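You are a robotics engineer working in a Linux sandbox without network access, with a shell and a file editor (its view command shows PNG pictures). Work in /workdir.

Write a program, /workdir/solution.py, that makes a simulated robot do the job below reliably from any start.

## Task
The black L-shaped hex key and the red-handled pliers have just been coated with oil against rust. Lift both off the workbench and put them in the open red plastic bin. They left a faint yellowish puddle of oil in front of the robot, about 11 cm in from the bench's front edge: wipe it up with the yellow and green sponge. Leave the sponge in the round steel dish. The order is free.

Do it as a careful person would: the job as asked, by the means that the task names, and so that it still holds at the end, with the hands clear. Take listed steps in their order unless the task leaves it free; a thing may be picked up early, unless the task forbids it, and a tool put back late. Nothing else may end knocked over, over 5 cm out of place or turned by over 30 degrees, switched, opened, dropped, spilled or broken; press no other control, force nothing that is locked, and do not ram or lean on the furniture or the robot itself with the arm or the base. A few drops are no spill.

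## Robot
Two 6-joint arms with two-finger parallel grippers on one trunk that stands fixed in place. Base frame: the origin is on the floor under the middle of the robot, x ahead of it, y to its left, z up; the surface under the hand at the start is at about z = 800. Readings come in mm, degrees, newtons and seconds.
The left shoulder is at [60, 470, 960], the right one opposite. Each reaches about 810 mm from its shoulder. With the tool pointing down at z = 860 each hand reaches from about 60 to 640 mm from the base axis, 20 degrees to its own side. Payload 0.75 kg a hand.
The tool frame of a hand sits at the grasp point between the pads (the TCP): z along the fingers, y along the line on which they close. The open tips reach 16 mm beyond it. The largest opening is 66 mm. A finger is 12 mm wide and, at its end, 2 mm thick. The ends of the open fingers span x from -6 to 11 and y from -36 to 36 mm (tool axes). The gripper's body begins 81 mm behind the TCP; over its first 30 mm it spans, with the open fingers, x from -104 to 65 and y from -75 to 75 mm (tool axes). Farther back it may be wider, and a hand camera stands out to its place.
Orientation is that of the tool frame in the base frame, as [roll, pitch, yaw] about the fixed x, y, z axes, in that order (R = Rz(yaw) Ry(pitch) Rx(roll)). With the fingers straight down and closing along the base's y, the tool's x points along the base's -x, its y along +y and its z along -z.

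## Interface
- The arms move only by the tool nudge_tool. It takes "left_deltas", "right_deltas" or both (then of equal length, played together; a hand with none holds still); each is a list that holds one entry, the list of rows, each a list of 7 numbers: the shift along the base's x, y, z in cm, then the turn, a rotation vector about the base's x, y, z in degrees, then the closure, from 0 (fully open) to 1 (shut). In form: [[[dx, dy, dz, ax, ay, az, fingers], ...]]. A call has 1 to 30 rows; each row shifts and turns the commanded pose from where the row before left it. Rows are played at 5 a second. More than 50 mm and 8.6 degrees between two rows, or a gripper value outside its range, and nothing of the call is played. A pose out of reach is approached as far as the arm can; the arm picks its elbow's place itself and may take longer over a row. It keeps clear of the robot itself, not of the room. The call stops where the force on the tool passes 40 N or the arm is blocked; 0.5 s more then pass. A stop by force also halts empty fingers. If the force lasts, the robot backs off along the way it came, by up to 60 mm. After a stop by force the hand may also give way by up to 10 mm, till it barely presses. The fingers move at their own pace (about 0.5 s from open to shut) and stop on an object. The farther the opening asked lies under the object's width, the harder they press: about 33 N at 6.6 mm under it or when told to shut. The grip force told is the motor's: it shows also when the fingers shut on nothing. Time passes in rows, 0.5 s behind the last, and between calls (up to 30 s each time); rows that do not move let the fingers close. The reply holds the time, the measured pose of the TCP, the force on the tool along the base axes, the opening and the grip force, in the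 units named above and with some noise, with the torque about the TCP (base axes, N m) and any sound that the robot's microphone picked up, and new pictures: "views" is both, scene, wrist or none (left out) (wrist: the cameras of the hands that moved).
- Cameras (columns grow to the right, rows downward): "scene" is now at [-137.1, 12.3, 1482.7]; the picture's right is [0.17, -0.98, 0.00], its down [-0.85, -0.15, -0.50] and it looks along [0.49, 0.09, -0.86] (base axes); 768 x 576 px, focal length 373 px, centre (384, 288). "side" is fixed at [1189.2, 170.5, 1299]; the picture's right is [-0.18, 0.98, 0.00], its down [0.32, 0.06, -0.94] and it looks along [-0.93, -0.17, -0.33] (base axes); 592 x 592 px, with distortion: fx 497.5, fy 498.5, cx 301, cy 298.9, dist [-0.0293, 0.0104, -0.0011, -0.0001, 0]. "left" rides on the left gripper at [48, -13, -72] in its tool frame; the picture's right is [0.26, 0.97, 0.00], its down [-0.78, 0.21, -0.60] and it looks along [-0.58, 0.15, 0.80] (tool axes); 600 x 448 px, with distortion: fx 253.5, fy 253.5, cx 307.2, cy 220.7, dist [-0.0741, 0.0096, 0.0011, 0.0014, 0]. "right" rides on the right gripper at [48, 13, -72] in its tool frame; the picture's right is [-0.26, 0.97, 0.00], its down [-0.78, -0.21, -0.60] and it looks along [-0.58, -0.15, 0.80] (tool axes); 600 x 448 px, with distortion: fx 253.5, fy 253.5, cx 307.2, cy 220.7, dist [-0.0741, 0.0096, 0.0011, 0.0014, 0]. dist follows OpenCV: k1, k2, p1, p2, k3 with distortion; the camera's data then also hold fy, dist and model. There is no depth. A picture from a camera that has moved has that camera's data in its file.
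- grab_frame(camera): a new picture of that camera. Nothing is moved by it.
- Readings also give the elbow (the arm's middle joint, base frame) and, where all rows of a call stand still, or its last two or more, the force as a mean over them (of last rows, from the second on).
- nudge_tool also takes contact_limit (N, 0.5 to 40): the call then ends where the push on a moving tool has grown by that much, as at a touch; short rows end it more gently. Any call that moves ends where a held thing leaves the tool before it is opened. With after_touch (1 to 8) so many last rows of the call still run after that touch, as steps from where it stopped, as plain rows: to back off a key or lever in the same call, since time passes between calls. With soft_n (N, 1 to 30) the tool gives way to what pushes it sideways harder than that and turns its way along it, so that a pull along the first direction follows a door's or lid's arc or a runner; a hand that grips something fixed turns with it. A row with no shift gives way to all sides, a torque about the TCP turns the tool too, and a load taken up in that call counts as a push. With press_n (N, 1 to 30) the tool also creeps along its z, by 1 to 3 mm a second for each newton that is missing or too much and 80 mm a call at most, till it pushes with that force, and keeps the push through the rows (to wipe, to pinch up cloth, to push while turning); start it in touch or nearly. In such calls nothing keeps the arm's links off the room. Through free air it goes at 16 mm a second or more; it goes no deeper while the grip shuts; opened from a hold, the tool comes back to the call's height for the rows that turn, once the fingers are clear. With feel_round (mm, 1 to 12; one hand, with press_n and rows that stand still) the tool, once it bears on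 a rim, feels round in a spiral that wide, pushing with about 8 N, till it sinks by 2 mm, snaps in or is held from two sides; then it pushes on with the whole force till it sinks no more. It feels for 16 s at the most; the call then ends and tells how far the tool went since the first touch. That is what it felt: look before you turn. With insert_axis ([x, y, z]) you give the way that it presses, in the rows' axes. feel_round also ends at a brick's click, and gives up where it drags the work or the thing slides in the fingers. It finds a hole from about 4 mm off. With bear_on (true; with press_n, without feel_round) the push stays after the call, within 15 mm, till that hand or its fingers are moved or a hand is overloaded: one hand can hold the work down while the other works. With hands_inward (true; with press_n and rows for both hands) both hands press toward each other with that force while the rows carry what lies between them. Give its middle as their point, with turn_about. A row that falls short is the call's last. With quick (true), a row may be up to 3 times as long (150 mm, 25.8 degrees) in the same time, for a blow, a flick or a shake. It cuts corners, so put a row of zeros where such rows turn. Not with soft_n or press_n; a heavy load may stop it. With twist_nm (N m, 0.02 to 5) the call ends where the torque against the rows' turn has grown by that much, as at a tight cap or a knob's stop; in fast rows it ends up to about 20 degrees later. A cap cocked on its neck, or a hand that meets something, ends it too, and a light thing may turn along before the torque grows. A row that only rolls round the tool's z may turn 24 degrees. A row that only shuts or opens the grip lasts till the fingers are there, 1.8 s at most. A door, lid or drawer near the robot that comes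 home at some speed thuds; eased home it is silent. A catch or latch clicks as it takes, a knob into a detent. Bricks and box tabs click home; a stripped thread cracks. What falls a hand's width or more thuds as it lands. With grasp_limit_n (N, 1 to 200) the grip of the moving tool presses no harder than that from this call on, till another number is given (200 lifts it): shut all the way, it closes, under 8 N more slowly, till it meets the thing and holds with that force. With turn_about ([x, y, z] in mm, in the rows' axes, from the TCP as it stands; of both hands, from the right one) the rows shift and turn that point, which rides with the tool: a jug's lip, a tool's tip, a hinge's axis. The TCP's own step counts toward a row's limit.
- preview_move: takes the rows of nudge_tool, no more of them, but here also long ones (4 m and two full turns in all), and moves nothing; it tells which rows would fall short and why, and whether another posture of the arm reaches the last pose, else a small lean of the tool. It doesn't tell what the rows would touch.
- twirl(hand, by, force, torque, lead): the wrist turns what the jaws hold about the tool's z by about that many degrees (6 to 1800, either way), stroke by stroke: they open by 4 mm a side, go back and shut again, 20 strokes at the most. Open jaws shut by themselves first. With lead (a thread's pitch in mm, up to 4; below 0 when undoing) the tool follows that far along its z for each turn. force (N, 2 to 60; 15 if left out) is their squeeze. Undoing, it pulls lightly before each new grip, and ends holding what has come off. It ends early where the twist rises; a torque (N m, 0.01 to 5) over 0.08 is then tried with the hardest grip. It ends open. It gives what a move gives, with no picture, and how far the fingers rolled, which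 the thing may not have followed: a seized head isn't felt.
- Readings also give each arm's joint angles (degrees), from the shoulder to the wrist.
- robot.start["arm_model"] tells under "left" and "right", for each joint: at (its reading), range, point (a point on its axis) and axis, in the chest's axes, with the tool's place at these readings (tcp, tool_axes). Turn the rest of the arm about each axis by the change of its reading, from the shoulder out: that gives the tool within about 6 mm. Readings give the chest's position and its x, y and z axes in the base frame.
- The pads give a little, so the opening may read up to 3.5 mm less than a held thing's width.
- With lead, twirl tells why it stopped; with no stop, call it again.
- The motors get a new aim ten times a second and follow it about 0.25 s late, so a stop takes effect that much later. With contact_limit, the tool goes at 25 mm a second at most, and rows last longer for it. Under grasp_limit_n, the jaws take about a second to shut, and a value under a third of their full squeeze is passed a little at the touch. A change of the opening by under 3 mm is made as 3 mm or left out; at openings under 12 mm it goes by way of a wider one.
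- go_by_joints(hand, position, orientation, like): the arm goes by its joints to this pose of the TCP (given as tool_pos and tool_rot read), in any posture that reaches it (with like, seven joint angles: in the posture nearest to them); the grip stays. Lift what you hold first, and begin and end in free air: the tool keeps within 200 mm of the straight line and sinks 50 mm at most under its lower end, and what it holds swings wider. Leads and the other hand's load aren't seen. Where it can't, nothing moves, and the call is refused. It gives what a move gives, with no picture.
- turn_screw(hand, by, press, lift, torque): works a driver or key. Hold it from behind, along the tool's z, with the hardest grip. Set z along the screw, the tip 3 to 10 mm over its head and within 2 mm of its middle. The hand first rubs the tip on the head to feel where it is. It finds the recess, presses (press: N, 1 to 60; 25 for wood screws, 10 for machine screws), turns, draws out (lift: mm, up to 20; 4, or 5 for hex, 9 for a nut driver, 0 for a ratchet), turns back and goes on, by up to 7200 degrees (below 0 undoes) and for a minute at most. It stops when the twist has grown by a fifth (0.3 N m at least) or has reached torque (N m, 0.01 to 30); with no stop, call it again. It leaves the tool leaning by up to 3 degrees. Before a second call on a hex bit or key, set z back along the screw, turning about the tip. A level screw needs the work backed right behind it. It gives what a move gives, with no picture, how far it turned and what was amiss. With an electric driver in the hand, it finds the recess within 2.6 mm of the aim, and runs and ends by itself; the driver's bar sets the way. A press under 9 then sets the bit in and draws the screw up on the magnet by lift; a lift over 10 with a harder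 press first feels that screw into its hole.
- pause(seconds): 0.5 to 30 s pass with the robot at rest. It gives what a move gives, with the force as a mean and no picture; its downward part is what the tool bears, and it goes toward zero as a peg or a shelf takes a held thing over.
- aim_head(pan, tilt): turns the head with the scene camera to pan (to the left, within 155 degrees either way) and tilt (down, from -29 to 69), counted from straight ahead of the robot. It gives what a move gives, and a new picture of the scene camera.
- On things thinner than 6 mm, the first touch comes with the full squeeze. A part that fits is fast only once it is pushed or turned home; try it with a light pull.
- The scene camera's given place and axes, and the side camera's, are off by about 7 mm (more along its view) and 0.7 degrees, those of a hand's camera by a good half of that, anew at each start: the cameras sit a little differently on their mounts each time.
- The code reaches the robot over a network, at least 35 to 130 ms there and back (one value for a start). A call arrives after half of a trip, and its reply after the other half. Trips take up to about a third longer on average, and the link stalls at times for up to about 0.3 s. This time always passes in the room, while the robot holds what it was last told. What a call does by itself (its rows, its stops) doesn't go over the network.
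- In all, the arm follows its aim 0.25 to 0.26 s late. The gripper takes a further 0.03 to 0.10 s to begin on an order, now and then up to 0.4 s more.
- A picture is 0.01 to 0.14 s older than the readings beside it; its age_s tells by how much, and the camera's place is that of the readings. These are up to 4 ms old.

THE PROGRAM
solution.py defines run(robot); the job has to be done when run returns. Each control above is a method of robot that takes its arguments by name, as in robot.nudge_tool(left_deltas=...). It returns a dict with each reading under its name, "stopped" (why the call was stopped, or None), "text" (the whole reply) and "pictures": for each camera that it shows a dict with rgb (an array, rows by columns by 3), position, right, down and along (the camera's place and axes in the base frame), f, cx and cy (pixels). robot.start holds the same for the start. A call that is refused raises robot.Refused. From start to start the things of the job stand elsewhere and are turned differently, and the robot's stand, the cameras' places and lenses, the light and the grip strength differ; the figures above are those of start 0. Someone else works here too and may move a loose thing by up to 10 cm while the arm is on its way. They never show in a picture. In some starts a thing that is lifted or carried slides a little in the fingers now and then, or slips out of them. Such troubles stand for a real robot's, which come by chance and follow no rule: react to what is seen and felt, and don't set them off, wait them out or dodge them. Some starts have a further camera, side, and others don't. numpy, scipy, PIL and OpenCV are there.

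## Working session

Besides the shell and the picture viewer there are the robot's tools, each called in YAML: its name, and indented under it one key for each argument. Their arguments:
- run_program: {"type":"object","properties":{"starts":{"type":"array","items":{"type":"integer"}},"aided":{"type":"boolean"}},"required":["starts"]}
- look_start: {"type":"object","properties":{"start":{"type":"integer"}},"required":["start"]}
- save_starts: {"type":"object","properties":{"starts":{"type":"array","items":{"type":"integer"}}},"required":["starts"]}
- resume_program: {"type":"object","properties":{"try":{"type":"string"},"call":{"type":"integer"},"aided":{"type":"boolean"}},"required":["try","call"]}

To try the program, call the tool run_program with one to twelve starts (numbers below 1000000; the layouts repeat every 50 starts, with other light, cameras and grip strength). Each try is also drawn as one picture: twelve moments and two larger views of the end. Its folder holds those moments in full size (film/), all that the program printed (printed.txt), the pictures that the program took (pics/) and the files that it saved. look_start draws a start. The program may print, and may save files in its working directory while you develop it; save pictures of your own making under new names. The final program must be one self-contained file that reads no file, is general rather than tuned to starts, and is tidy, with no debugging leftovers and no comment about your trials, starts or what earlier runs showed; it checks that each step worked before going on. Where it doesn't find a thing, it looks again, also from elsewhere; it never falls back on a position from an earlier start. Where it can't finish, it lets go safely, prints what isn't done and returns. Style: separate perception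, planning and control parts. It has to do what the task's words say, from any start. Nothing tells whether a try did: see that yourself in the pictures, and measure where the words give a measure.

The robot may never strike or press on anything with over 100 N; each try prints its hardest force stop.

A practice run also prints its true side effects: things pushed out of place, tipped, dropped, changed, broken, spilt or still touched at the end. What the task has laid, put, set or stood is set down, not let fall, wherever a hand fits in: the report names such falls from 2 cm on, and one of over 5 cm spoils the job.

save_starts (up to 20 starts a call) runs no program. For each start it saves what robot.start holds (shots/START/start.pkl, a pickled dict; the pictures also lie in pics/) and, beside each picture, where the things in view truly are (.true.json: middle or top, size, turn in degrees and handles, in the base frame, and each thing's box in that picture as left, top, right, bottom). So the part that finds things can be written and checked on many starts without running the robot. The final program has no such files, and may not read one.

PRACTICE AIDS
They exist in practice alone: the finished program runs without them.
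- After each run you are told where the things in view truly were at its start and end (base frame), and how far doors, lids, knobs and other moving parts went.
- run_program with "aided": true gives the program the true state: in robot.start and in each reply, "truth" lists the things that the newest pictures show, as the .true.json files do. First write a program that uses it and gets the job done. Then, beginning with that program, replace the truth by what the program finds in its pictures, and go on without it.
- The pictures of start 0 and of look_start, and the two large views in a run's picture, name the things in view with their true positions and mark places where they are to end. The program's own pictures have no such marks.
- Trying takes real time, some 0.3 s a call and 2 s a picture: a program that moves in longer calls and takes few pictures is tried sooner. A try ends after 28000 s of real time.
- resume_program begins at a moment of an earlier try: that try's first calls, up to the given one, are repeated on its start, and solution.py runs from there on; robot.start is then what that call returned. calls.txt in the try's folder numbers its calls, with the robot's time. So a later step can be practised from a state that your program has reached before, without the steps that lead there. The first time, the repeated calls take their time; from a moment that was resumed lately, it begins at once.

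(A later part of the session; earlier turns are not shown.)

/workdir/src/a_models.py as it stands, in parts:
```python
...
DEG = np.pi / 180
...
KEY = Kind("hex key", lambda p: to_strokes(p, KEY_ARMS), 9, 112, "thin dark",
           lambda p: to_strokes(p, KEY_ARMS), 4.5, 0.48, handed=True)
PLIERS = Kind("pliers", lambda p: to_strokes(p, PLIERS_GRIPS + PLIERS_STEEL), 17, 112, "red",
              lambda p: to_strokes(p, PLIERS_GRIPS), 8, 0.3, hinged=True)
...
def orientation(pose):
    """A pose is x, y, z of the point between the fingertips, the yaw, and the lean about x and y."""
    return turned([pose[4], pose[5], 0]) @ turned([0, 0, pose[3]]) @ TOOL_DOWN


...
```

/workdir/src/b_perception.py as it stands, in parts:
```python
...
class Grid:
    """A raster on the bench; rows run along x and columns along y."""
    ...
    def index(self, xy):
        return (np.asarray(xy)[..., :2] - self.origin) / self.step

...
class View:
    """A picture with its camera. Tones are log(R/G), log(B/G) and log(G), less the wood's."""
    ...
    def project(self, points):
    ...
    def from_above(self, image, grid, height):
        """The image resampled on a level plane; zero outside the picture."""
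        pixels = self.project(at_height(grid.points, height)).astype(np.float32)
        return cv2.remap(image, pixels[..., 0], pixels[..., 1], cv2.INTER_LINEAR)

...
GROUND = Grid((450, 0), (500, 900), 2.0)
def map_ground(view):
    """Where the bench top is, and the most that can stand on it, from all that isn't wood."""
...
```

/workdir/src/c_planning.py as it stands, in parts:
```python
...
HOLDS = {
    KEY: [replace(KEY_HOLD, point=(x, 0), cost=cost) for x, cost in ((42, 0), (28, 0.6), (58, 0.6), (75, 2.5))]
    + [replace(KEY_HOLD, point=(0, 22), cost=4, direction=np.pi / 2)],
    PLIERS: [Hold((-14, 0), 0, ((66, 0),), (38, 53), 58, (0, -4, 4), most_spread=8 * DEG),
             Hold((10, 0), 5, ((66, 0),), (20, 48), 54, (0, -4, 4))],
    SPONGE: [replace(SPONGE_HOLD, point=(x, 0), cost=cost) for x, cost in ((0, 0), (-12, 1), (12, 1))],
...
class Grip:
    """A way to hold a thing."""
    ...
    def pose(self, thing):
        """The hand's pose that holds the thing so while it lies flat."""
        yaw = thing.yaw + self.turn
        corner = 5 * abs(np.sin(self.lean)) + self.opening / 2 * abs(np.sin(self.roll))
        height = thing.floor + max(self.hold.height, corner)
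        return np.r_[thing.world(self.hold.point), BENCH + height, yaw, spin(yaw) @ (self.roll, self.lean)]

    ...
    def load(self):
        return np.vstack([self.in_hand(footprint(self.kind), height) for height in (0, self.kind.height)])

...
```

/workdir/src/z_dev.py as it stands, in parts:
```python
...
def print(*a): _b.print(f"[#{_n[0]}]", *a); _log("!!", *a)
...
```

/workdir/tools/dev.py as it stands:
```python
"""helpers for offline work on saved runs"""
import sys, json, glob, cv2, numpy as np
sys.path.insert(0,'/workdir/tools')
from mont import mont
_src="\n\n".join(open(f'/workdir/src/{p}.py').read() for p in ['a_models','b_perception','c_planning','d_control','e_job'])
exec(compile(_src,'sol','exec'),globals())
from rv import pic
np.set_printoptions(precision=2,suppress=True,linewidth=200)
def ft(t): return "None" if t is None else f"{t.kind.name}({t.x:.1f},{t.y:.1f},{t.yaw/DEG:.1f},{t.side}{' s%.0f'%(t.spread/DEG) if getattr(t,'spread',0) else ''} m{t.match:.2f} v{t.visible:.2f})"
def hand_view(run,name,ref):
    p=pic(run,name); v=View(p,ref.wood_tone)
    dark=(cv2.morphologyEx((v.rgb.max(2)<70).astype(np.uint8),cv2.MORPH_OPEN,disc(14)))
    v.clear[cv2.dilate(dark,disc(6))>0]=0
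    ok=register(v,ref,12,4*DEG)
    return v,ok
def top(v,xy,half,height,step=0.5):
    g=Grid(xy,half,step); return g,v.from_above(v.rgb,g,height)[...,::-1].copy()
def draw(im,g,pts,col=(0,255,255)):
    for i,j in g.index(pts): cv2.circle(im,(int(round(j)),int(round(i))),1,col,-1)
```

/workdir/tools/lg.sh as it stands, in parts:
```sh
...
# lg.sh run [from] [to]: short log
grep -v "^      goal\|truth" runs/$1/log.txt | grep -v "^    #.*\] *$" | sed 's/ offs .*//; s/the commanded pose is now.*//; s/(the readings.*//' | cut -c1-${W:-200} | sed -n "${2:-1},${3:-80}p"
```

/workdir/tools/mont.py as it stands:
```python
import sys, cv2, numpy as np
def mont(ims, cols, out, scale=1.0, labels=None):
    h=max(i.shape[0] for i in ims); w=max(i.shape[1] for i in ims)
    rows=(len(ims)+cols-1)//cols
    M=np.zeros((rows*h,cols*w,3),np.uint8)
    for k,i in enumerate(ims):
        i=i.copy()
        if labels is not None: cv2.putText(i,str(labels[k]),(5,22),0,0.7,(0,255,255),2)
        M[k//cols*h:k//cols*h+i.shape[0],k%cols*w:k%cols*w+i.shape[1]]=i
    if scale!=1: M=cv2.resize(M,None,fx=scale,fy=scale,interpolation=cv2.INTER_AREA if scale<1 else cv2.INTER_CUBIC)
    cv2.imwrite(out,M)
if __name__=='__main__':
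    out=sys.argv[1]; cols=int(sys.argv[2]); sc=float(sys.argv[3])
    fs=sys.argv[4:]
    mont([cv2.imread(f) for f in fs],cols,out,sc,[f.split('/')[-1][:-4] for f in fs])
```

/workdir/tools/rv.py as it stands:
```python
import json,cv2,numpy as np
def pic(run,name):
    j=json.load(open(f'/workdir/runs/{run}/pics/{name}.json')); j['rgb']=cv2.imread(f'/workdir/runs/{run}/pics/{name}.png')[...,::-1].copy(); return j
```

```bash
cd /workdir; ls runs/009_start2/pics | grep png | tr '\n' ' '; echo; ls runs/009_start1/pics | grep png | tr '\n' ' '; sed -n "205,224p" runs/009_start2/calls.txt | cut -c1-120; ls runs/009_start2/film
```

```text
000_left.png 000_right.png 000_scene.png 000_side.png 004_scene.png 005_scene.png 006_scene.png 010_scene.png 011_left.png 022_left.png 026_left.png 049_scene.png 050_left.png 065_scene.png 078_left.png 081_scene.png 082_left.png 093_left.png 101_scene.png 102_right.png 105_right.png 111_right.png 127_scene.png 128_right.png 133_scene.png 152_scene.png 153_left.png 162_left.png 165_left.png 185_scene.png 186_left.png 199_scene.png 210_left.png 213_scene.png 214_scene.png 215_scene.png 217_scene.png 218_right.png 222_right.png 225_right.png 239_scene.png 240_right.png 244_scene.png 258_scene.png 260_scene.png 261_right.png 264_scene.png 266_left.png 268_left.png 271_left.png 275_right.png 277_right.png 279_right.png 281_right.png 284_left.png 286_scene.png 288_scene.png 289_right.png 292_scene.png 294_left.png 296_left.png 299_left.png 302_right.png 305_right.png 308_right.png 310_right.png 313_left.png 
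000_left.png 000_right.png 000_scene.png 000_side.png 004_scene.png 005_scene.png 006_scene.png 009_scene.png 010_left.png 021_left.png 025_left.png 044_scene.png 045_left.png 059_scene.png 074_left.png 079_scene.png 080_left.png 091_left.png 094_left.png 113_scene.png 114_left.png 127_scene.png 137_left.png 139_scene.png 140_scene.png 141_scene.png 143_scene.png 144_right.png 148_right.png 152_right.png 168_scene.png 169_right.png 172_scene.png 199_scene.png 200_right.png 206_scene.png 221_right.png 224_scene.png 225_scene.png 226_scene.png 205 292.8 s nudge_tool
206 294.2 s nudge_tool
207 295.2 s nudge_tool
208 296.2 s nudge_tool
209 297.6 s nudge_tool
210 297.7 s grab_frame
211 299.0 s nudge_tool
212 300.1 s nudge_tool
213 301.1 s nudge_tool
214 302.1 s nudge_tool
215 302.2 s grab_frame
216 303.7 s nudge_tool
217 304.7 s nudge_tool
218 305.5 s nudge_tool
219 311.5 s nudge_tool
220 314.8 s nudge_tool
221 315.8 s nudge_tool
222 316.8 s nudge_tool
223 317.9 s nudge_tool
224 318.9 s nudge_tool
00_0s.png
01_22s.png
02_55s.png
03_88s.png
04_123s.png
05_161s.png
06_234s.png
07_267s.png
08_319s.png
09_337s.png
10_379s.png
11_423s.png
```

```bash
cd /workdir; P=runs/009_start2/pics; Q=runs/009_start1/pics; python3 tools/mont.py view/a.png 3 0.75 $P/225_right.png $P/240_right.png $P/261_right.png $Q/152_right.png $Q/169_right.png $Q/200_right.png
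```

```text
(no output)
```

View /workdir/view/a.png

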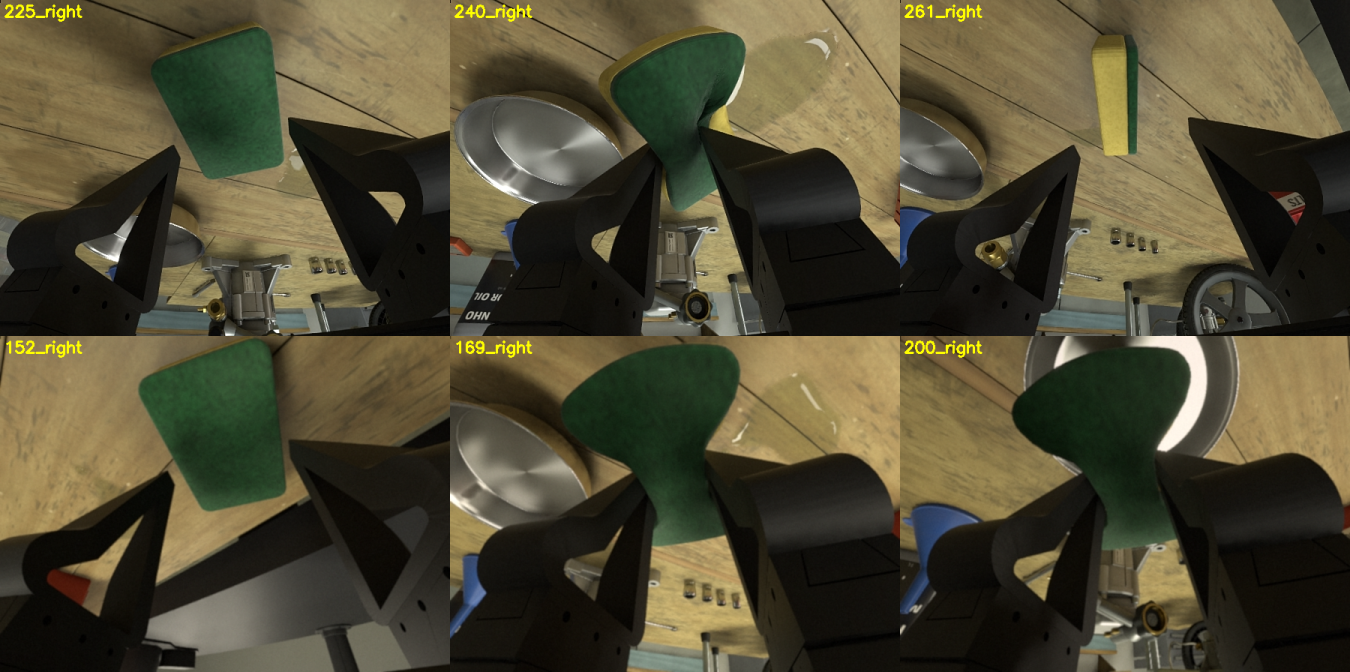

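```bash
cd /workdir; cat src/z_sponge.py; cut -c1-170 runs/008_start2/log.txt | grep -v "goal\|truth" | head -70; cat runs/008_start2/printed.txt | head; head -c 600 runs/007_start2/printed.txt
```

```text
def run(robot):
    link = Link(robot); h = Hand(link, RIGHT)
    h.shift = np.array([12.9, 9.9, -0.7]); h.twist = turned(np.array([4.2, 2.1, -1.8]) * DEG)
    def show(tag):
        r = link.reply
        _b.print(tag, _fp(h.pose), "w", r["right_width"], "g", r["right_gripper_force"], "F", r["right_ft_force"], (r["stopped"] or "")[:60])
    h.opening = 22
    for _ in range(2):
        h._play(np.zeros((5, 6))); show("shut")
    h.follow([at_level(h.pose, 890)], 10); show("lift")
    c = np.array([402.5, -143.7]); d = np.array([1, 1]) / 2 ** .5
    P = lambda xy, z: np.r_[xy, z, 135 * DEG, 0, 0]
    def peek(k):
        h.follow([at_level(h.pose, 900), P((478, -100), 875)], 25); h.follow([P((478, -100), 850)], 10)
        cv2.imwrite(f"w{k}.png", robot.grab_frame(camera="right")["pictures"]["right"]["rgb"][..., ::-1])
        cv2.imwrite(f"h{k}.png", robot.grab_frame(camera="scene")["pictures"]["scene"]["rgb"][..., ::-1])
    peek(0)
    for k, n in enumerate((1, 1, 2, 4, 8), 1):
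        h.follow([P(c + 70 * d, 850)], 25)
        for z in (830, 815, 806):
            h.follow([P(c + 70 * d, z)], 8)
        rows = []
        for i in range(n):
            rows += [np.r_[(-1) ** i * -d * 1.4, 0, 0, 0, 0]] * 10
        h._play(np.array(rows)); show(f"rub {k}")
        peek(k)
    #1 t372 right 5 rows [0. 0. 0.]  -> w 24.4 g 12.9 F [-3.7, -0.9, 7.4]  
    #2 t374 right 5 rows [0. 0. 0.]  -> w 24.4 g 12.3 F [-3.0, -2.1, 7.1]  
    #3 t376 right 8 rows [ 0.   0.  76.2]  -> w 23.9 g 10.1 F [-1.3, -0.4, -8.5]  
    #4 t380 right 16 rows [ 98.4 161.    1.3]  -> w 23.9 g 10.9 F [-18.8, -18.3, -5.0]  
    #5 t381 right 4 rows [ -3.5   1.2 -32.3]  -> w 23.9 g 11.0 F [5.8, 5.3, 4.2]  
    #6 t383 right 2 rows [-26.7   3.7  -2.2]  -> w 23.9 g 11.2 F [18.9, 17.1, -2.1]  
    #7 t384 right 1 rows [ 2.2  2.1 -1.2]  -> w 23.9 g 10.6 F [17.9, 17.8, -2.6]  
    #8 t385 right 2 rows [  0.3  -0.1 -15.3]  -> w 23.9 g 11.3 F [12.9, 12.4, -0.3]  
    #9 t386 right 3 rows [ -0.1  -0.9 -16.3]  -> w 24.2 g 11.2 F [-5.5, -3.6, 6.3]  
    #10 t388 right 10 rows [-99. -99.   0.]  -> w 24.4 g 11.8 F [11.3, 11.1, 1.3]  
    #11 t391 right 11 rows [121.3  89.5  59. ]  -> w 23.9 g 11.2 F [-17.5, -16.1, -3.4]  
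    #12 t392 right 3 rows [  5.    2.4 -24. ]  -> w 23.9 g 10.7 F [-17.0, -15.6, 0.3]  
    #13 t394 right 2 rows [-25.1   5.9  -0.3]  -> w 23.9 g 11.1 F [18.1, 19.1, -2.6]  
    #14 t394 right 1 rows [-2.   1.7 -2.9]  -> w 23.9 g 10.3 F [18.4, 18.2, -2.9]  
    #15 t396 right 2 rows [  0.1   0.4 -15.1]  -> w 23.9 g 10.9 F [12.7, 11.9, 0.1]  
    #16 t397 right 3 rows [ -0.7  -0.9 -17.4]  -> w 24.2 g 11.7 F [0.1, -1.6, 5.9]  
    #17 t399 right 10 rows [-99. -99.   0.]  -> w 24.4 g 12.4 F [11.2, 11.9, 0.1]  
    #18 t402 right 11 rows [122.   90.2  59.2]  -> w 23.9 g 10.2 F [-17.1, -16.3, -2.4]  
    #19 t404 right 3 rows [  4.8   1.2 -24.3]  -> w 23.9 g 11.2 F [-5.2, -5.5, 2.8]  
    #20 t405 right 2 rows [-27.4   5.2  -2.5]  -> w 23.9 g 11.0 F [18.8, 18.3, -2.1]  
    #21 t406 right 1 rows [-0.1  3.7 -0.4]  -> w 23.9 g 10.4 F [14.6, 14.8, -3.6]  
    #22 t407 right 2 rows [  0.9   0.5 -14.7]  -> w 23.9 g 10.8 F [10.0, 9.1, 2.3]  
    #23 t408 right 3 rows [ -1.6  -1.9 -21.3]  -> w 24.2 g 11.5 F [4.3, 3.2, 8.7]  
    #24 t413 right 20 rows [0. 0. 0.]  -> w 24.4 g 11.7 F [-15.9, -16.0, 4.2]  
    #25 t415 right 6 rows [28.3 -6.5 59.6]  -> w 23.9 g 10.9 F [-19.2, -17.6, -1.7]  
    #26 t416 right 3 rows [ -0.4  -1.2 -20.7]  -> w 23.9 g 11.5 F [3.6, 3.9, 6.1]  
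    #27 t417 right 2 rows [-27.9   4.3  -5.1]  -> w 23.9 g 10.7 F [18.6, 17.7, -2.7]  
    #28 t418 right 1 rows [0.9 5.1 1.7]  -> w 23.9 g 10.7 F [15.1, 15.3, -2.6]  
    #29 t419 right 2 rows [  1.   -0.1 -14.9]  -> w 23.9 g 11.0 F [10.2, 10.7, 1.1]  
    #30 t420 right 3 rows [ -1.3  -2.2 -19.9]  -> w 24.2 g 11.0 F [3.7, 4.5, 7.6]  
    #31 t427 right 30 rows [-99. -99.   0.]  -> w 24.6 g 12.2 F [12.9, 11.4, 2.3]  
    #32 t430 right 10 rows [99. 99.  0.]  -> w 24.4 g 11.9 F [-15.4, -16.5, 3.3]  
    #33 t431 right 6 rows [27.8 -5.5 58.7]  -> w 23.9 g 10.6 F [-19.1, -17.2, -3.1]  
    #34 t433 right 3 rows [ -0.9  -0.9 -21.1]  -> w 23.9 g 11.1 F [4.4, 3.8, 5.3]  
    #35 t434 right 2 rows [-28.2   5.3  -5.3]  -> w 23.9 g 10.7 F [19.0, 19.0, -2.4]  
    #36 t435 right 1 rows [2.2 3.3 2.6]  -> w 23.9 g 10.6 F [17.7, 18.0, -2.3]  
    #37 t436 right 2 rows [ -0.5   0.2 -15.2]  -> w 24.2 g 11.0 F [15.8, 15.2, -0.3]  
    #38 t437 right 2 rows [  0.2   0.3 -14.4]  -> w 24.2 g 11.1 F [-0.6, -1.3, 4.6]  
    #39 t443 right 30 rows [-99. -99.   0.]  -> w 24.4 g 11.9 F [12.2, 11.4, 0.5]  
    #40 t450 right 30 rows [99. 99.  0.]  -> w 24.2 g 11.7 F [-15.8, -15.9, 1.3]  
    #41 t455 right 20 rows [0. 0. 0.]  -> w 24.2 g 11.4 F [-15.2, -15.0, 0.6]  
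    #42 t457 right 6 rows [26.9 -7.5 55.1]  -> w 23.9 g 10.6 F [-19.3, -17.0, -3.1]  
    #43 t458 right 3 rows [ -0.9  -0.7 -22.5]  -> w 23.9 g 10.9 F [3.3, 2.6, 5.0]  
shut [ 377.9 -257.4  813.7] [36.8  0.2 -0.4] w 24.4 g 12.9 F [-3.7, -0.9, 7.4] 
shut [ 378.  -257.3  813.8] [36.8  0.2 -0.4] w 24.4 g 12.3 F [-3.0, -2.1, 7.1] 
lift [ 373.2 -261.1  873.6] [37.  -1.3  1.4] w 23.9 g 10.1 F [-1.3, -0.4, -8.5] 
rub 1 [ 356.9 -189.2  815.9] [134.7   1.1  -0.6] w 24.4 g 11.8 F [11.3, 11.1, 1.3] 
rub 2 [ 356.2 -190.   815.8] [135.    0.8  -0.7] w 24.4 g 12.4 F [11.2, 11.9, 0.1] 
rub 3 [450.  -93.3 815.4] [135.    0.6  -0.9] w 24.4 g 11.7 F [-15.9, -16.0, 4.2] 
rub 4 [450.4 -94.4 816.3] [134.7   0.5  -0.9] w 24.4 g 11.9 F [-15.4, -16.5, 3.3] 
rub 5 [451.4 -92.2 819.9] [134.6   1.   -1. ] w 24.2 g 11.4 F [-15.2, -15.0, 0.6] 
open 45 [ 378.3 -257.3  813.2] [36.8  0.  -0.5] w 44.9 g 5.1 F [1.9, 1.4, 0.8] stopped in row 2 (right hand): the held thing left the tool;
    [([362.0, -265.0, 816.0], None)]
open 35 [ 378.7 -257.5  813.4] [36.9 -0.1 -0.6] w 29.7 g 10.4 F [1.8, 1.7, 2.9] stopped in row 2 (right hand): the held thing left the tool;
    [([363.0, -265.0, 816.0], None)]
open 25 [ 378.3 -257.6  813.9] [36.9 -0.1 -0.6] w 26.9 g 11.1 F [-5.5, -3.3, 1.0] 
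    [([363.0, -265.0, 817.0], None)]
open 15 [ 378.9 -257.4  814.3] [36.9 -0.2 -0.8] w 19.1 g 18.7 F [2.1, 1.5, 3.9] 
    [([363.0, -265.0, 817.0], None)]
open 0 
```

```bash
cd /workdir; for r in 003_start0 004_start0 005_start0 006_start1 006_start2 006_start3 006_start4 006_start10 006_start11; do echo == $r; awk '/^TAKE.*sponge/{p=1} p{print} /^PUT.*sponge/{p=0}' runs/$r/log.txt 2>/dev/null | grep -o " w [0-9.]* g [0-9.]*\|STOP.*left the" | awk '{if ($2<64 || $1=="STOP") printf "%s/%s ", $2,$4}' | cut -c1-420; echo; done
```

```text
== 003_start0

== 004_start0

== 005_start0

== 006_start1
40.2/6.4 stopped/row 39.4/7.3 39.4/6.6 39.4/7.0 39.4/7.2 39.4/7.0 39.4/6.9 39.4/7.0 39.8/7.6 39.8/7.8 39.0/6.0 39.8/8.2 39.4/5.8 39.4/7.3 stopped/row 39.4/7.1 39.4/6.7 39.4/7.0 39.4/7.3 39.4/7.5 39.4/6.7 39.4/7.3 38.6/4.8 38.6/4.8 

== 006_start2
38.6/6.7 stopped/row 39.3/6.6 stopped/row 38.9/5.6 39.1/6.3 39.1/5.3 39.1/5.4 39.1/5.2 39.3/6.7 39.8/7.3 39.3/8.6 39.1/7.7 40.5/6.9 39.1/6.8 39.1/7.6 39.1/7.1 39.1/7.0 39.1/7.5 39.1/7.4 40.5/7.1 stopped/row 39.1/7.0 39.1/7.6 39.1/7.3 39.1/7.4 39.1/7.2 39.1/6.9 39.1/7.1 40.9/6.9 stopped/row 39.8/7.0 39.8/6.7 39.8/7.4 39.8/7.6 39.8/6.4 39.8/7.5 39.1/7.0 stopped/row 39.8/7.4 39.8/6.9 39.8/7.2 39.8/6.6 39.8/7.2 39.8/7.1 

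== 006_start3
37.4/8.4 stopped/row 37.2/7.3 37.2/7.2 37.2/7.9 37.2/7.7 37.2/7.0 37.2/7.2 37.2/7.3 37.2/7.0 37.3/7.8 37.8/9.2 37.8/9.2 37.5/8.7 37.5/8.2 

== 006_start4
37.3/8.4 stopped/row 37.1/8.1 37.1/7.7 37.1/7.5 37.1/7.8 37.1/8.2 37.1/7.5 37.1/7.8 37.1/7.3 37.1/7.8 37.4/8.4 37.4/8.0 36.9/7.0 37.6/7.0 38.0/8.5 38.0/8.7 

== 006_start10
39.4/4.9 stopped/row 38.1/5.9 stopped/row 36.2/0.0 36.2/0.0 36.2/0.0 37.8/7.4 stopped/row 37.4/6.4 37.4/6.3 37.4/6.2 37.4/5.7 37.4/6.4 37.4/6.5 37.4/6.3 37.4/6.1 37.8/6.6 39.0/7.1 39.0/7.4 38.7/5.7 39.0/6.9 stopped/row 39.0/6.9 39.0/6.6 39.0/7.2 39.0/7.1 39.0/6.8 39.0/7.4 39.0/7.0 39.0/7.6 39.0/7.6 stopped/row 39.0/7.1 39.0/7.0 39.0/7.2 39.0/6.8 39.0/6.8 39.0/7.7 39.0/6.9 39.0/7.1 39.0/7.2 39.0/7.5 stopped/row 39.0/6

== 006_start11
38.7/7.5 stopped/row 39.4/6.3 39.4/5.9 39.4/5.9 39.4/6.0 39.4/6.1 39.4/5.7 39.4/6.4 39.4/6.4 39.4/6.7 39.7/8.8 39.7/8.8 40.6/5.7 stopped/row 39.0/7.5 stopped/row 39.0/6.4 39.0/7.3 39.0/7.5 39.0/7.1 39.0/7.2 39.0/6.6 39.0/7.0 39.0/6.5 39.0/6.9 39.0/6.8 39.0/7.3 41.0/6.2 stopped/row 39.7/6.3 stopped/row 39.7/6.9 39.7/6.5 39.7/6.4 39.7/7.2 39.7/7.0 39.7/6.9 39.7/6.9 39.7/7.0 39.7/7.2 39.7/7.0 39.7/6.7 39.7/6.9 39.7/6.1 
```

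```bash
cd /workdir; for s in 1 3 4; do echo == $s; awk '/^PUT.*sponge/{p=1} p{print}' runs/009_start$s/log.txt | grep "track\|survey\|look" | sed 's/ offs .*//' | cut -c1-170 | head -18; done; ls runs/009_start3/pics | grep png | tr '\n' ' '
```

```text
== 1
  track dish(491.9,-204.9,2.5,1 m0.76 v1.00) -> dish(489.3,-203.0,4.2,1 m0.87 v0.54)
  survey #171 moved=False 
  look right ok=True shift [ 2.8 -1.4  5.7] twist [ 1.9 -1.4  3.6] pose [ 501.3 -205.6  900.3] [59.7  9.1 -4.7]
  track dish(491.9,-204.9,2.5,1 m0.76 v1.00) -> dish(491.9,-204.9,2.5,1 m0.76 v1.00)
  survey #178 moved=False 
  look right ok=True shift [ 1.4 -1.2  6.3] twist [ 2.1 -1.3  4. ] pose [ 492.5 -196.3  928.1] [60.8  7.9 -4.3]
  track sponge(492.9,-203.5,60.0,1 m1.00 v1.00) -> sponge(506.1,-207.7,57.5,1 m0.70 v1.00)
  track sponge(506.1,-207.7,57.5,1 m0.70 v1.00) -> sponge(509.3,-211.5,57.4,1 m0.48 v1.00)
  track dish(491.9,-204.9,2.5,1 m0.76 v1.00) -> dish(500.0,-210.7,1.6,1 m0.46 v0.75)
  survey #195 moved=False 
== 3
  track dish(549.8,-305.6,4.4,1 m0.74 v1.00) -> dish(547.4,-303.4,4.5,1 m0.85 v0.57)
  track pliers(482.0,-131.1,-0.1,1 s0 m0.69 v1.00) -> pliers(481.4,-131.2,-0.2,1 s0 m0.69 v1.00)
  survey #111 moved=False 
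  look right ok=True shift [11.5 -6.5  1.9] twist [-1.1 -1.2  0.2] pose [ 552.7 -303.3  902.4] [103.9  11.5   1.4]
  track dish(549.8,-305.6,4.4,1 m0.74 v1.00) -> dish(549.8,-305.6,4.4,1 m0.74 v1.00)
  track pliers(482.0,-131.1,-0.1,1 s0 m0.69 v1.00) -> pliers(481.0,-131.2,-0.3,1 s0 m0.69 v1.00)
  survey #117 moved=False 
  look right ok=True shift [11.9 -3.9  3. ] twist [-2.4 -1.2  0.1] pose [ 554.4 -300.5  927.9] [105.2   6.8   2.3]
  track sponge(551.7,-303.9,-75.1,1 m1.00 v1.00) -> sponge(561.5,-295.5,-75.1,1 m0.56 v1.00)
  track sponge(561.5,-295.5,-75.1,1 m0.56 v1.00) -> sponge(559.5,-297.1,-74.9,1 m0.50 v1.00)
  track dish(549.8,-305.6,4.4,1 m0.74 v1.00) -> dish(555.5,-310.7,2.7,1 m0.43 v0.67)
  track pliers(482.0,-131.1,-0.1,1 s0 m0.69 v1.00) -> pliers(481.0,-131.2,-0.2,1 s0 m0.69 v1.00)
  survey #133 moved=False 
  track sponge(561.5,-295.5,-75.1,1 m0.56 v1.00) -> sponge(559.7,-296.4,-74.4,1 m0.59 v0.93)
  track dish(549.8,-305.6,4.4,1 m0.74 v1.00) -> None
  track pliers(482.0,-131.1,-0.1,1 s0 m0.69 v1.00) -> pliers(481.2,-131.2,-0.2,1 s0 m0.69 v1.00)
  survey #137 moved=True bin(381.0,83.1,270.6,1 m1.00 v1.00) sponge(561.5,-295.5,-75.1,1 m0.56 v1.00) pliers(482.0,-131.1,-0.1,1 s0 m0.69 v1.00)
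  track sponge(561.5,-295.5,-75.1,1 m0.56 v1.00) -> sponge(559.7,-297.2,-75.1,1 m0.50 v1.00)
== 4
  track dish(524.8,-324.1,-10.1,1 m0.69 v1.00) -> dish(522.4,-321.3,-3.7,1 m0.83 v0.61)
  survey #213 moved=False 
  look right ok=True shift [ 12.8 -11.8   4.6] twist [ 0.2 -0.2 -0.3] pose [ 531.3 -327.2  911.6] [-89.8  -3.1  -1.9]
  track dish(524.8,-324.1,-10.1,1 m0.69 v1.00) -> dish(524.8,-324.1,-10.1,1 m0.69 v1.00)
  survey #219 moved=False 
  look right ok=True shift [ 12.3 -11.9   4.9] twist [ 0.3 -0.2 -0.4] pose [ 530.  -322.8  925. ] [-90.    0.3  -0.5]
  track sponge(527.4,-323.6,90.1,1 m1.00 v1.00) -> sponge(536.6,-319.8,90.0,1 m0.49 v1.00)
  track sponge(536.6,-319.8,90.0,1 m0.49 v1.00) -> sponge(532.4,-321.4,90.0,1 m0.48 v1.00)
  track dish(524.8,-324.1,-10.1,1 m0.69 v1.00) -> dish(530.8,-332.0,-9.5,1 m0.38 v0.69)
  survey #234 moved=False 
000_left.png 000_right.png 000_scene.png 000_side.png 003_scene.png 004_scene.png 005_scene.png 008_scene.png 009_right.png 015_right.png 019_right.png 040_scene.png 041_right.png 055_scene.png 068_right.png 071_scene.png 072_scene.png 073_scene.png 076_scene.png 077_right.png 083_right.png 086_right.png 105_scene.png 106_right.png 110_scene.png 132_scene.png 133_right.png 138_scene.png 152_right.png 156_scene.png 157_scene.png 158_scene.png 160_scene.png 163_scene.png 165_left.png 167_left.png 169_left.png 173_right.png 175_right.png 179_right.png 181_right.png 184_left.png 187_scene.png 189_left.png 191_left.png 193_left.png 197_right.png 199_right.png 202_right.png 205_right.png 208_left.png 210_scene.png 212_left.png 215_left.png 217_left.png 221_right.png 224_right.png 227_right.png 229_right.png 233_left.png 
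```

```bash
cd /workdir; cat > /tmp/t.py <<'E'
import sys; sys.path.insert(0,'tools')
from dev import *
ims=[]
for run,names,xy in (('009_start3',('005_scene','156_scene','160_scene'),(550,-305)),('009_start1',('006_scene','224_scene'),(492,-205)),('009_start2',('006_scene','260_scene'),(370,-140))):
    for n in names:
        v=View(pic(run,n)); c=v.project(np.r_[xy,830]).round().astype(int)
        im=v.rgb[c[1]-35:c[1]+35,c[0]-45:c[0]+45,::-1]; ims.append(cv2.resize(im,None,fx=4,fy=4,interpolation=cv2.INTER_CUBIC))
for run,n in (('009_start3','152_right'),):
    ims.append(cv2.resize(pic(run,n)['rgb'][...,::-1],(360,280)))
cv2.imwrite('view/a.png',np.vstack([np.hstack(ims[:4]),np.hstack(ims[4:])]))
E
python3 /tmp/t.py
```

```text
(no output)
```

View /workdir/view/a.png

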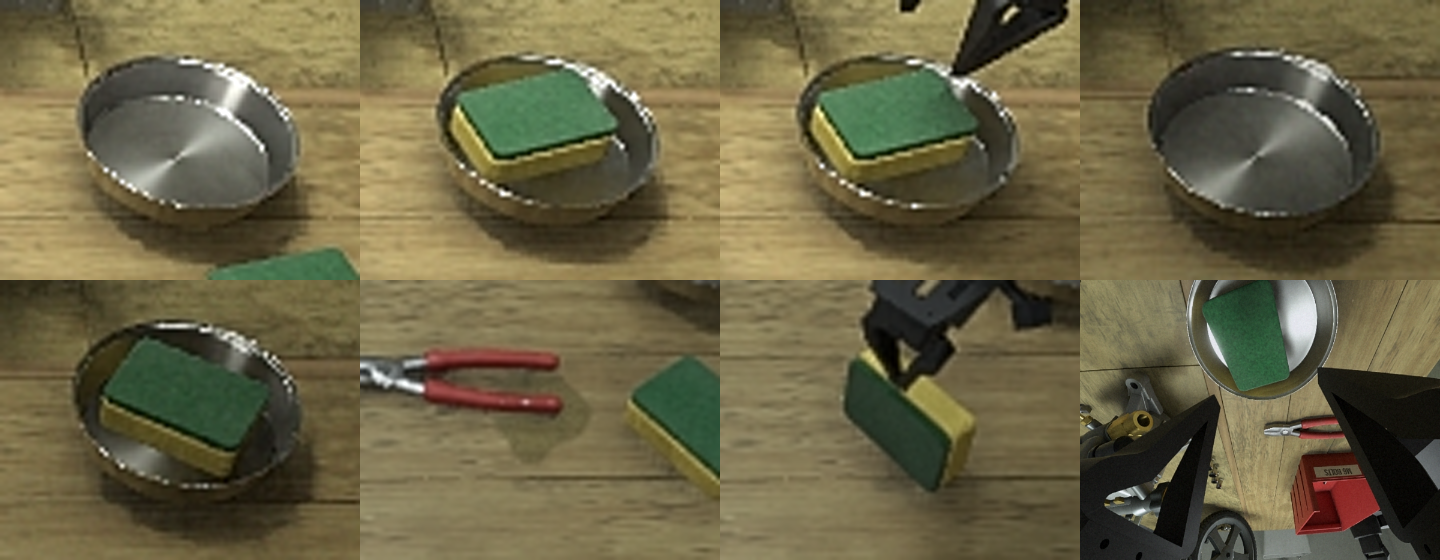

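```bash
cd /workdir; for s in 1 4; do echo == $s; awk '/^PUT.*sponge/{p=1} p{print}' runs/009_start$s/log.txt | sed 's/ offs .*//; s/the commanded pose is now.*//' | grep -v track | cut -c1-150 | awk '/survey/{n++} n>=2' | head -24; done
```

```text
== 1
  survey #178 moved=False 
    #179 t281 right 2 rows [  0.3  -0.3 -15. ]  -> w 25.4 g 14.8 F [2.8, 1.3, 4.8]  
      goal [ 491.9 -204.9  838.9] [60.   6.9 -4. ] err [-0.   0.3  0.3] [-0.1  0.1 -0.2]
    #180 t282 right 2 rows [  0.1  -0.3 -15. ]  -> w 25.4 g 14.4 F [3.8, 2.1, 7.5]  
      goal [ 491.9 -204.9  824.2] [60.   6.9 -4. ] err [0.3 0.5 1.9] [-0.2  0.3 -0.5]
    #181 t283 right 2 rows [ -0.1  -0.5 -12.1]  -> w 25.7 g 15.2 F [-12.8, -7.1, 11.0]  
      goal [ 491.9 -204.9  814. ] [60.   6.9 -4. ] err [-0.   0.9  5.2] [ 0.3  0.3 -0.1]
    #182 t284 right 1 rows [ 0.1 -0.9 -5.3]  -> w 25.4 g 14.9 F [-10.5, -5.8, 16.8]  
      goal [ 491.9 -204.9  814. ] [60.   6.9 -4. ] err [0.9 1.4 5.2] [ 0.   0.4 -0.2]
    #183 t285 right 4 rows [0. 0. 0.]  -> w 64.4 g 0.1 F [-8.1, -0.5, 18.2]  
    #184 t286 right 2 rows [ 0.  0. 12.]  -> w 65.1 g 0.0 F [-4.2, 0.9, 5.6]  
      goal [ 490.9 -199.2  831.1] [60.1  7.7 -4.2] err [ -1.1  -1.  -11.8] [ 0.7 -0.4  0.3]
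    #185 t288 right 2 rows [ 1.   0.9 12. ]  -> w 65.5 g 0.1 F [-13.5, -7.0, -1.3]  
      goal [ 490.9 -199.2  831.3] [60.1  7.7 -4.2] err [ -4.1  -6.6 -11.2] [-0.5 -1.5  1.6]
    #186 t288 right 2 rows [ 3.6  6.2 12.1]  -> w 65.5 g 0.0 F [-3.5, -1.7, -5.9]  
      goal [ 490.9 -199.2  832.1] [60.1  7.7 -4.2] err [ -2.2  -4.8 -11.6] [-0.4 -1.   1.1]
    #187 t290 right 2 rows [ 1.8  4.6 12.1]  -> w 65.5 g 0.7 F [3.9, 1.8, -6.1]  
      goal [ 490.9 -199.2  832.5] [60.1  7.7 -4.2] err [ 0.7 -0.6 -5.1] [-0.2 -0.1  0.5]
    #188 t291 right 2 rows [-0.8  0.6 12. ]  -> w 65.5 g 0.4 F [9.3, 4.7, -5.1]  
      goal [ 490.9 -199.2  839.3] [60.1  7.7 -4.2] err [0.4 1.3 1.5] [-0.1  0.3 -0.1]
    #189 t292 right 2 rows [-0.4 -1.2 12. ]  -> w 65.5 g 0.1 F [-0.1, -1.4, -8.2]  
      goal [ 490.9 -199.2  852.8] [60.1  7.7 -4.2] err [-0.4  0.8 -1.4] [ 0.   0.1 -0. ]
    #190 t293 right 2 rows [ 0.4 -0.8 12. ]  -> w 65.5 g 0.1 F [-0.9, -0.9, -8.8]  
      goal [ 490.9 -199.2  863.4] [60.1  7.7 -4.2] err [ 0.1  0.7 -0.1] [ 0.1 -0.  -0.1]
== 4
  survey #219 moved=False 
    #220 t337 right 2 rows [  0.2  -0.3 -15. ]  -> w 24.0 g 16.0 F [1.9, 1.3, 5.0]  
      goal [ 524.8 -324.1  841.2] [-90.   0.   0.] err [ 0.1  0.4 -0.3] [0.1 0.1 0.1]
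    #221 t338 right 2 rows [ -0.1  -0.4 -15. ]  -> w 24.1 g 15.9 F [1.6, 1.6, 6.4]  
      goal [ 524.8 -324.1  825.9] [-90.   0.   0.] err [1.  0.1 2.5] [-0.   0.2 -0.7]
    #222 t339 right 2 rows [ -0.8   0.  -14.4]  -> w 24.4 g 17.4 F [2.5, 0.4, 15.5]  
      goal [ 524.8 -324.1  814. ] [-90.   0.   0.] err [2.4 0.4 7.1] [ 0.1  0.3 -0.9]
    #223 t342 right 4 rows [0. 0. 0.]  -> w 65.9 g 0.1 F [-5.7, -1.9, -0.2]  
    #224 t342 right 2 rows [ 0.  0. 12.]  -> w 66.0 g 0.5 F [-12.7, -4.3, 2.0]  
      goal [ 527.3 -323.7  833.5] [-89.9   0.3  -0.9] err [ -5.9  -2.3 -14.2] [-0.  -0.7  1.7]
    #225 t343 right 2 rows [ 5.4  2.1 12. ]  -> w 65.9 g 0.0 F [-6.1, -2.1, -3.5]  
      goal [ 527.3 -323.7  831.3] [-89.9   0.3  -0.9] err [ -3.6  -1.4 -10.2] [ 0.  -0.5  1.2]
    #226 t344 right 2 rows [ 3.3  1.3 12. ]  -> w 65.9 g 0.2 F [2.2, 0.5, -8.8]  
      goal [ 527.3 -323.7  833.1] [-89.9   0.3  -0.9] err [-1.3 -0.5 -9. ] [ 0.  -0.4  1.1]
    #227 t345 right 2 rows [ 1.   0.4 12. ]  -> w 65.9 g 0.1 F [8.2, 3.3, -6.3]  
      goal [ 527.3 -323.7  836.1] [-89.9   0.3  -0.9] err [2.2 0.7 1.6] [-0.4  0.2 -0.4]
    #228 t346 right 2 rows [-2.1 -0.6 12. ]  -> w 65.9 g 0.0 F [1.1, 1.0, -8.0]  
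      goal [ 527.3 -323.7  849.7] [-89.9   0.3  -0.9] err [-0.5 -0.2 -1.2] [-0.   0.1 -0.2]
    #229 t348 right 2 rows [ 0.6  0.2 12. ]  -> w 65.9 g 0.1 F [0.1, 0.1, -8.1]  
      goal [ 527.3 -323.7  860.5] [-89.9   0.3  -0.9] err [0.1 0.2 0.7] [ 0.  -0.   0.2]
    #230 t349 right 4 rows [-0.2 -0.2 64.8]  -> w 65.9 g 0.0 F [1.0, 1.7, -7.1]  
      goal [ 527.3 -323.7  926. ] [-89.9   0.3  -0.9] err [ 3.2  1.  -1.8] [ 0.  -0.1  0.4]
    #231 t350 right 1 rows [0. 0. 0.] {'views': 'wrist'} -> w 65.9 g 0.1 F [4.4, 1.6, -6.3]  
  look right ok=True shift [ 12.3 -11.9   4.9] twist [ 0.3 -0.2 -0.4] pose [ 530.  -322.8  925. ] [-90.    0.3  -0.5]
```

```bash
cd /workdir; cat > /tmp/t.py <<'E'
import sys; sys.path.insert(0,'tools')
from dev import *
def rep(tag,g,pose):
    L=g.load@orientation(pose).T+pose[:3]
    print(tag,'low',L[:,2].min()-804,'mean',L[:,2].mean()-804-g.kind.height/2,'high',L[:,2].max()-804)
g=Grip(KEY,-1,HOLDS[KEY][2],np.pi,-24*DEG,0,38); rep('key s3',g,np.array([369.9,43.9,851.7,-89.6*DEG,21.4*DEG,0]))
g=Grip(PLIERS,1,HOLDS[PLIERS][0],np.pi,16*DEG,0,66); rep('pl s1',g,np.array([357,303,837.2,-84*DEG,0,0]))
g=Grip(PLIERS,1,HOLDS[PLIERS][0],np.pi,-16*DEG,0,66); rep('pl s2',g,np.array([357,303,831.6,-84*DEG,0,0])); rep('pl s4',g,np.array([357,303,844,-84*DEG,0,0]))
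E
python3 /tmp/t.py;  P=runs/009_start; python3 tools/mont.py view/a.png 3 0.75 ${P}3/pics/041_right.png ${P}1/pics/114_left.png ${P}2/pics/186_left.png ${P}3/pics/068_right.png ${P}1/pics/137_left.png ${P}2/pics/210_left.png
```

```text
key s3 low 2.121829944748015 mean 31.984109488079298 high 88.89671796330174
pl s1 low 8.170389239155043 mean 35.16434213174534 high 73.02401269389838
pl s2 low 1.4678398158870323 mean 22.327510378040188 high 66.32146327063037
pl s4 low 13.86783981588701 mean 34.727510378040165 high 78.72146327063035
```

View /workdir/view/a.png

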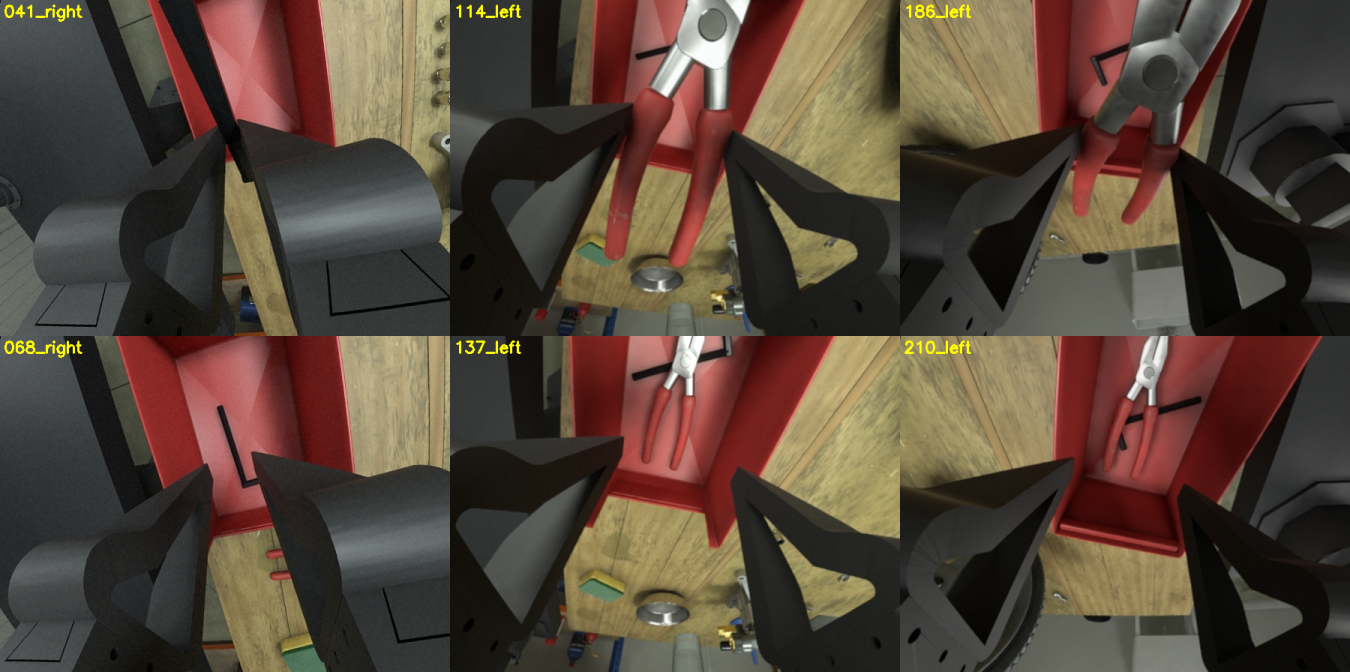

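```bash
cd /workdir; cat > /tmp/t.py <<'E'
import sys; sys.path.insert(0,'tools')
from dev import *
ims=[]
for run,n in (('009_start3','005_scene'),('009_start1','006_scene'),('009_start2','006_scene'),('006_start10',None)):
    if n is None: n=sorted(glob.glob(f'runs/{run}/pics/*_scene.png'))[3].split('/')[-1][:-4]
    v=View(pic(run,n)); bench,h=map_ground(v)
    g=Grid((300,0),(150,650),1.0); im=v.from_above(v.rgb,g,0)[...,::-1].copy()
    idx=np.round(GROUND.index(g.points)).astype(int); b=bench[idx[...,0],idx[...,1]]
    e=cv2.morphologyEx(b.astype(np.uint8),cv2.MORPH_GRADIENT,np.ones((2,2),np.uint8))>0; im[e]=(255,255,0)
    for x in range(200,401,50): im[int(x-150),:30]=(0,0,255)
    ims.append(im[::-1,::-1])
cv2.imwrite('view/a.png',np.vstack(ims))
E
python3 /tmp/t.py
```

```text
(no output)
```

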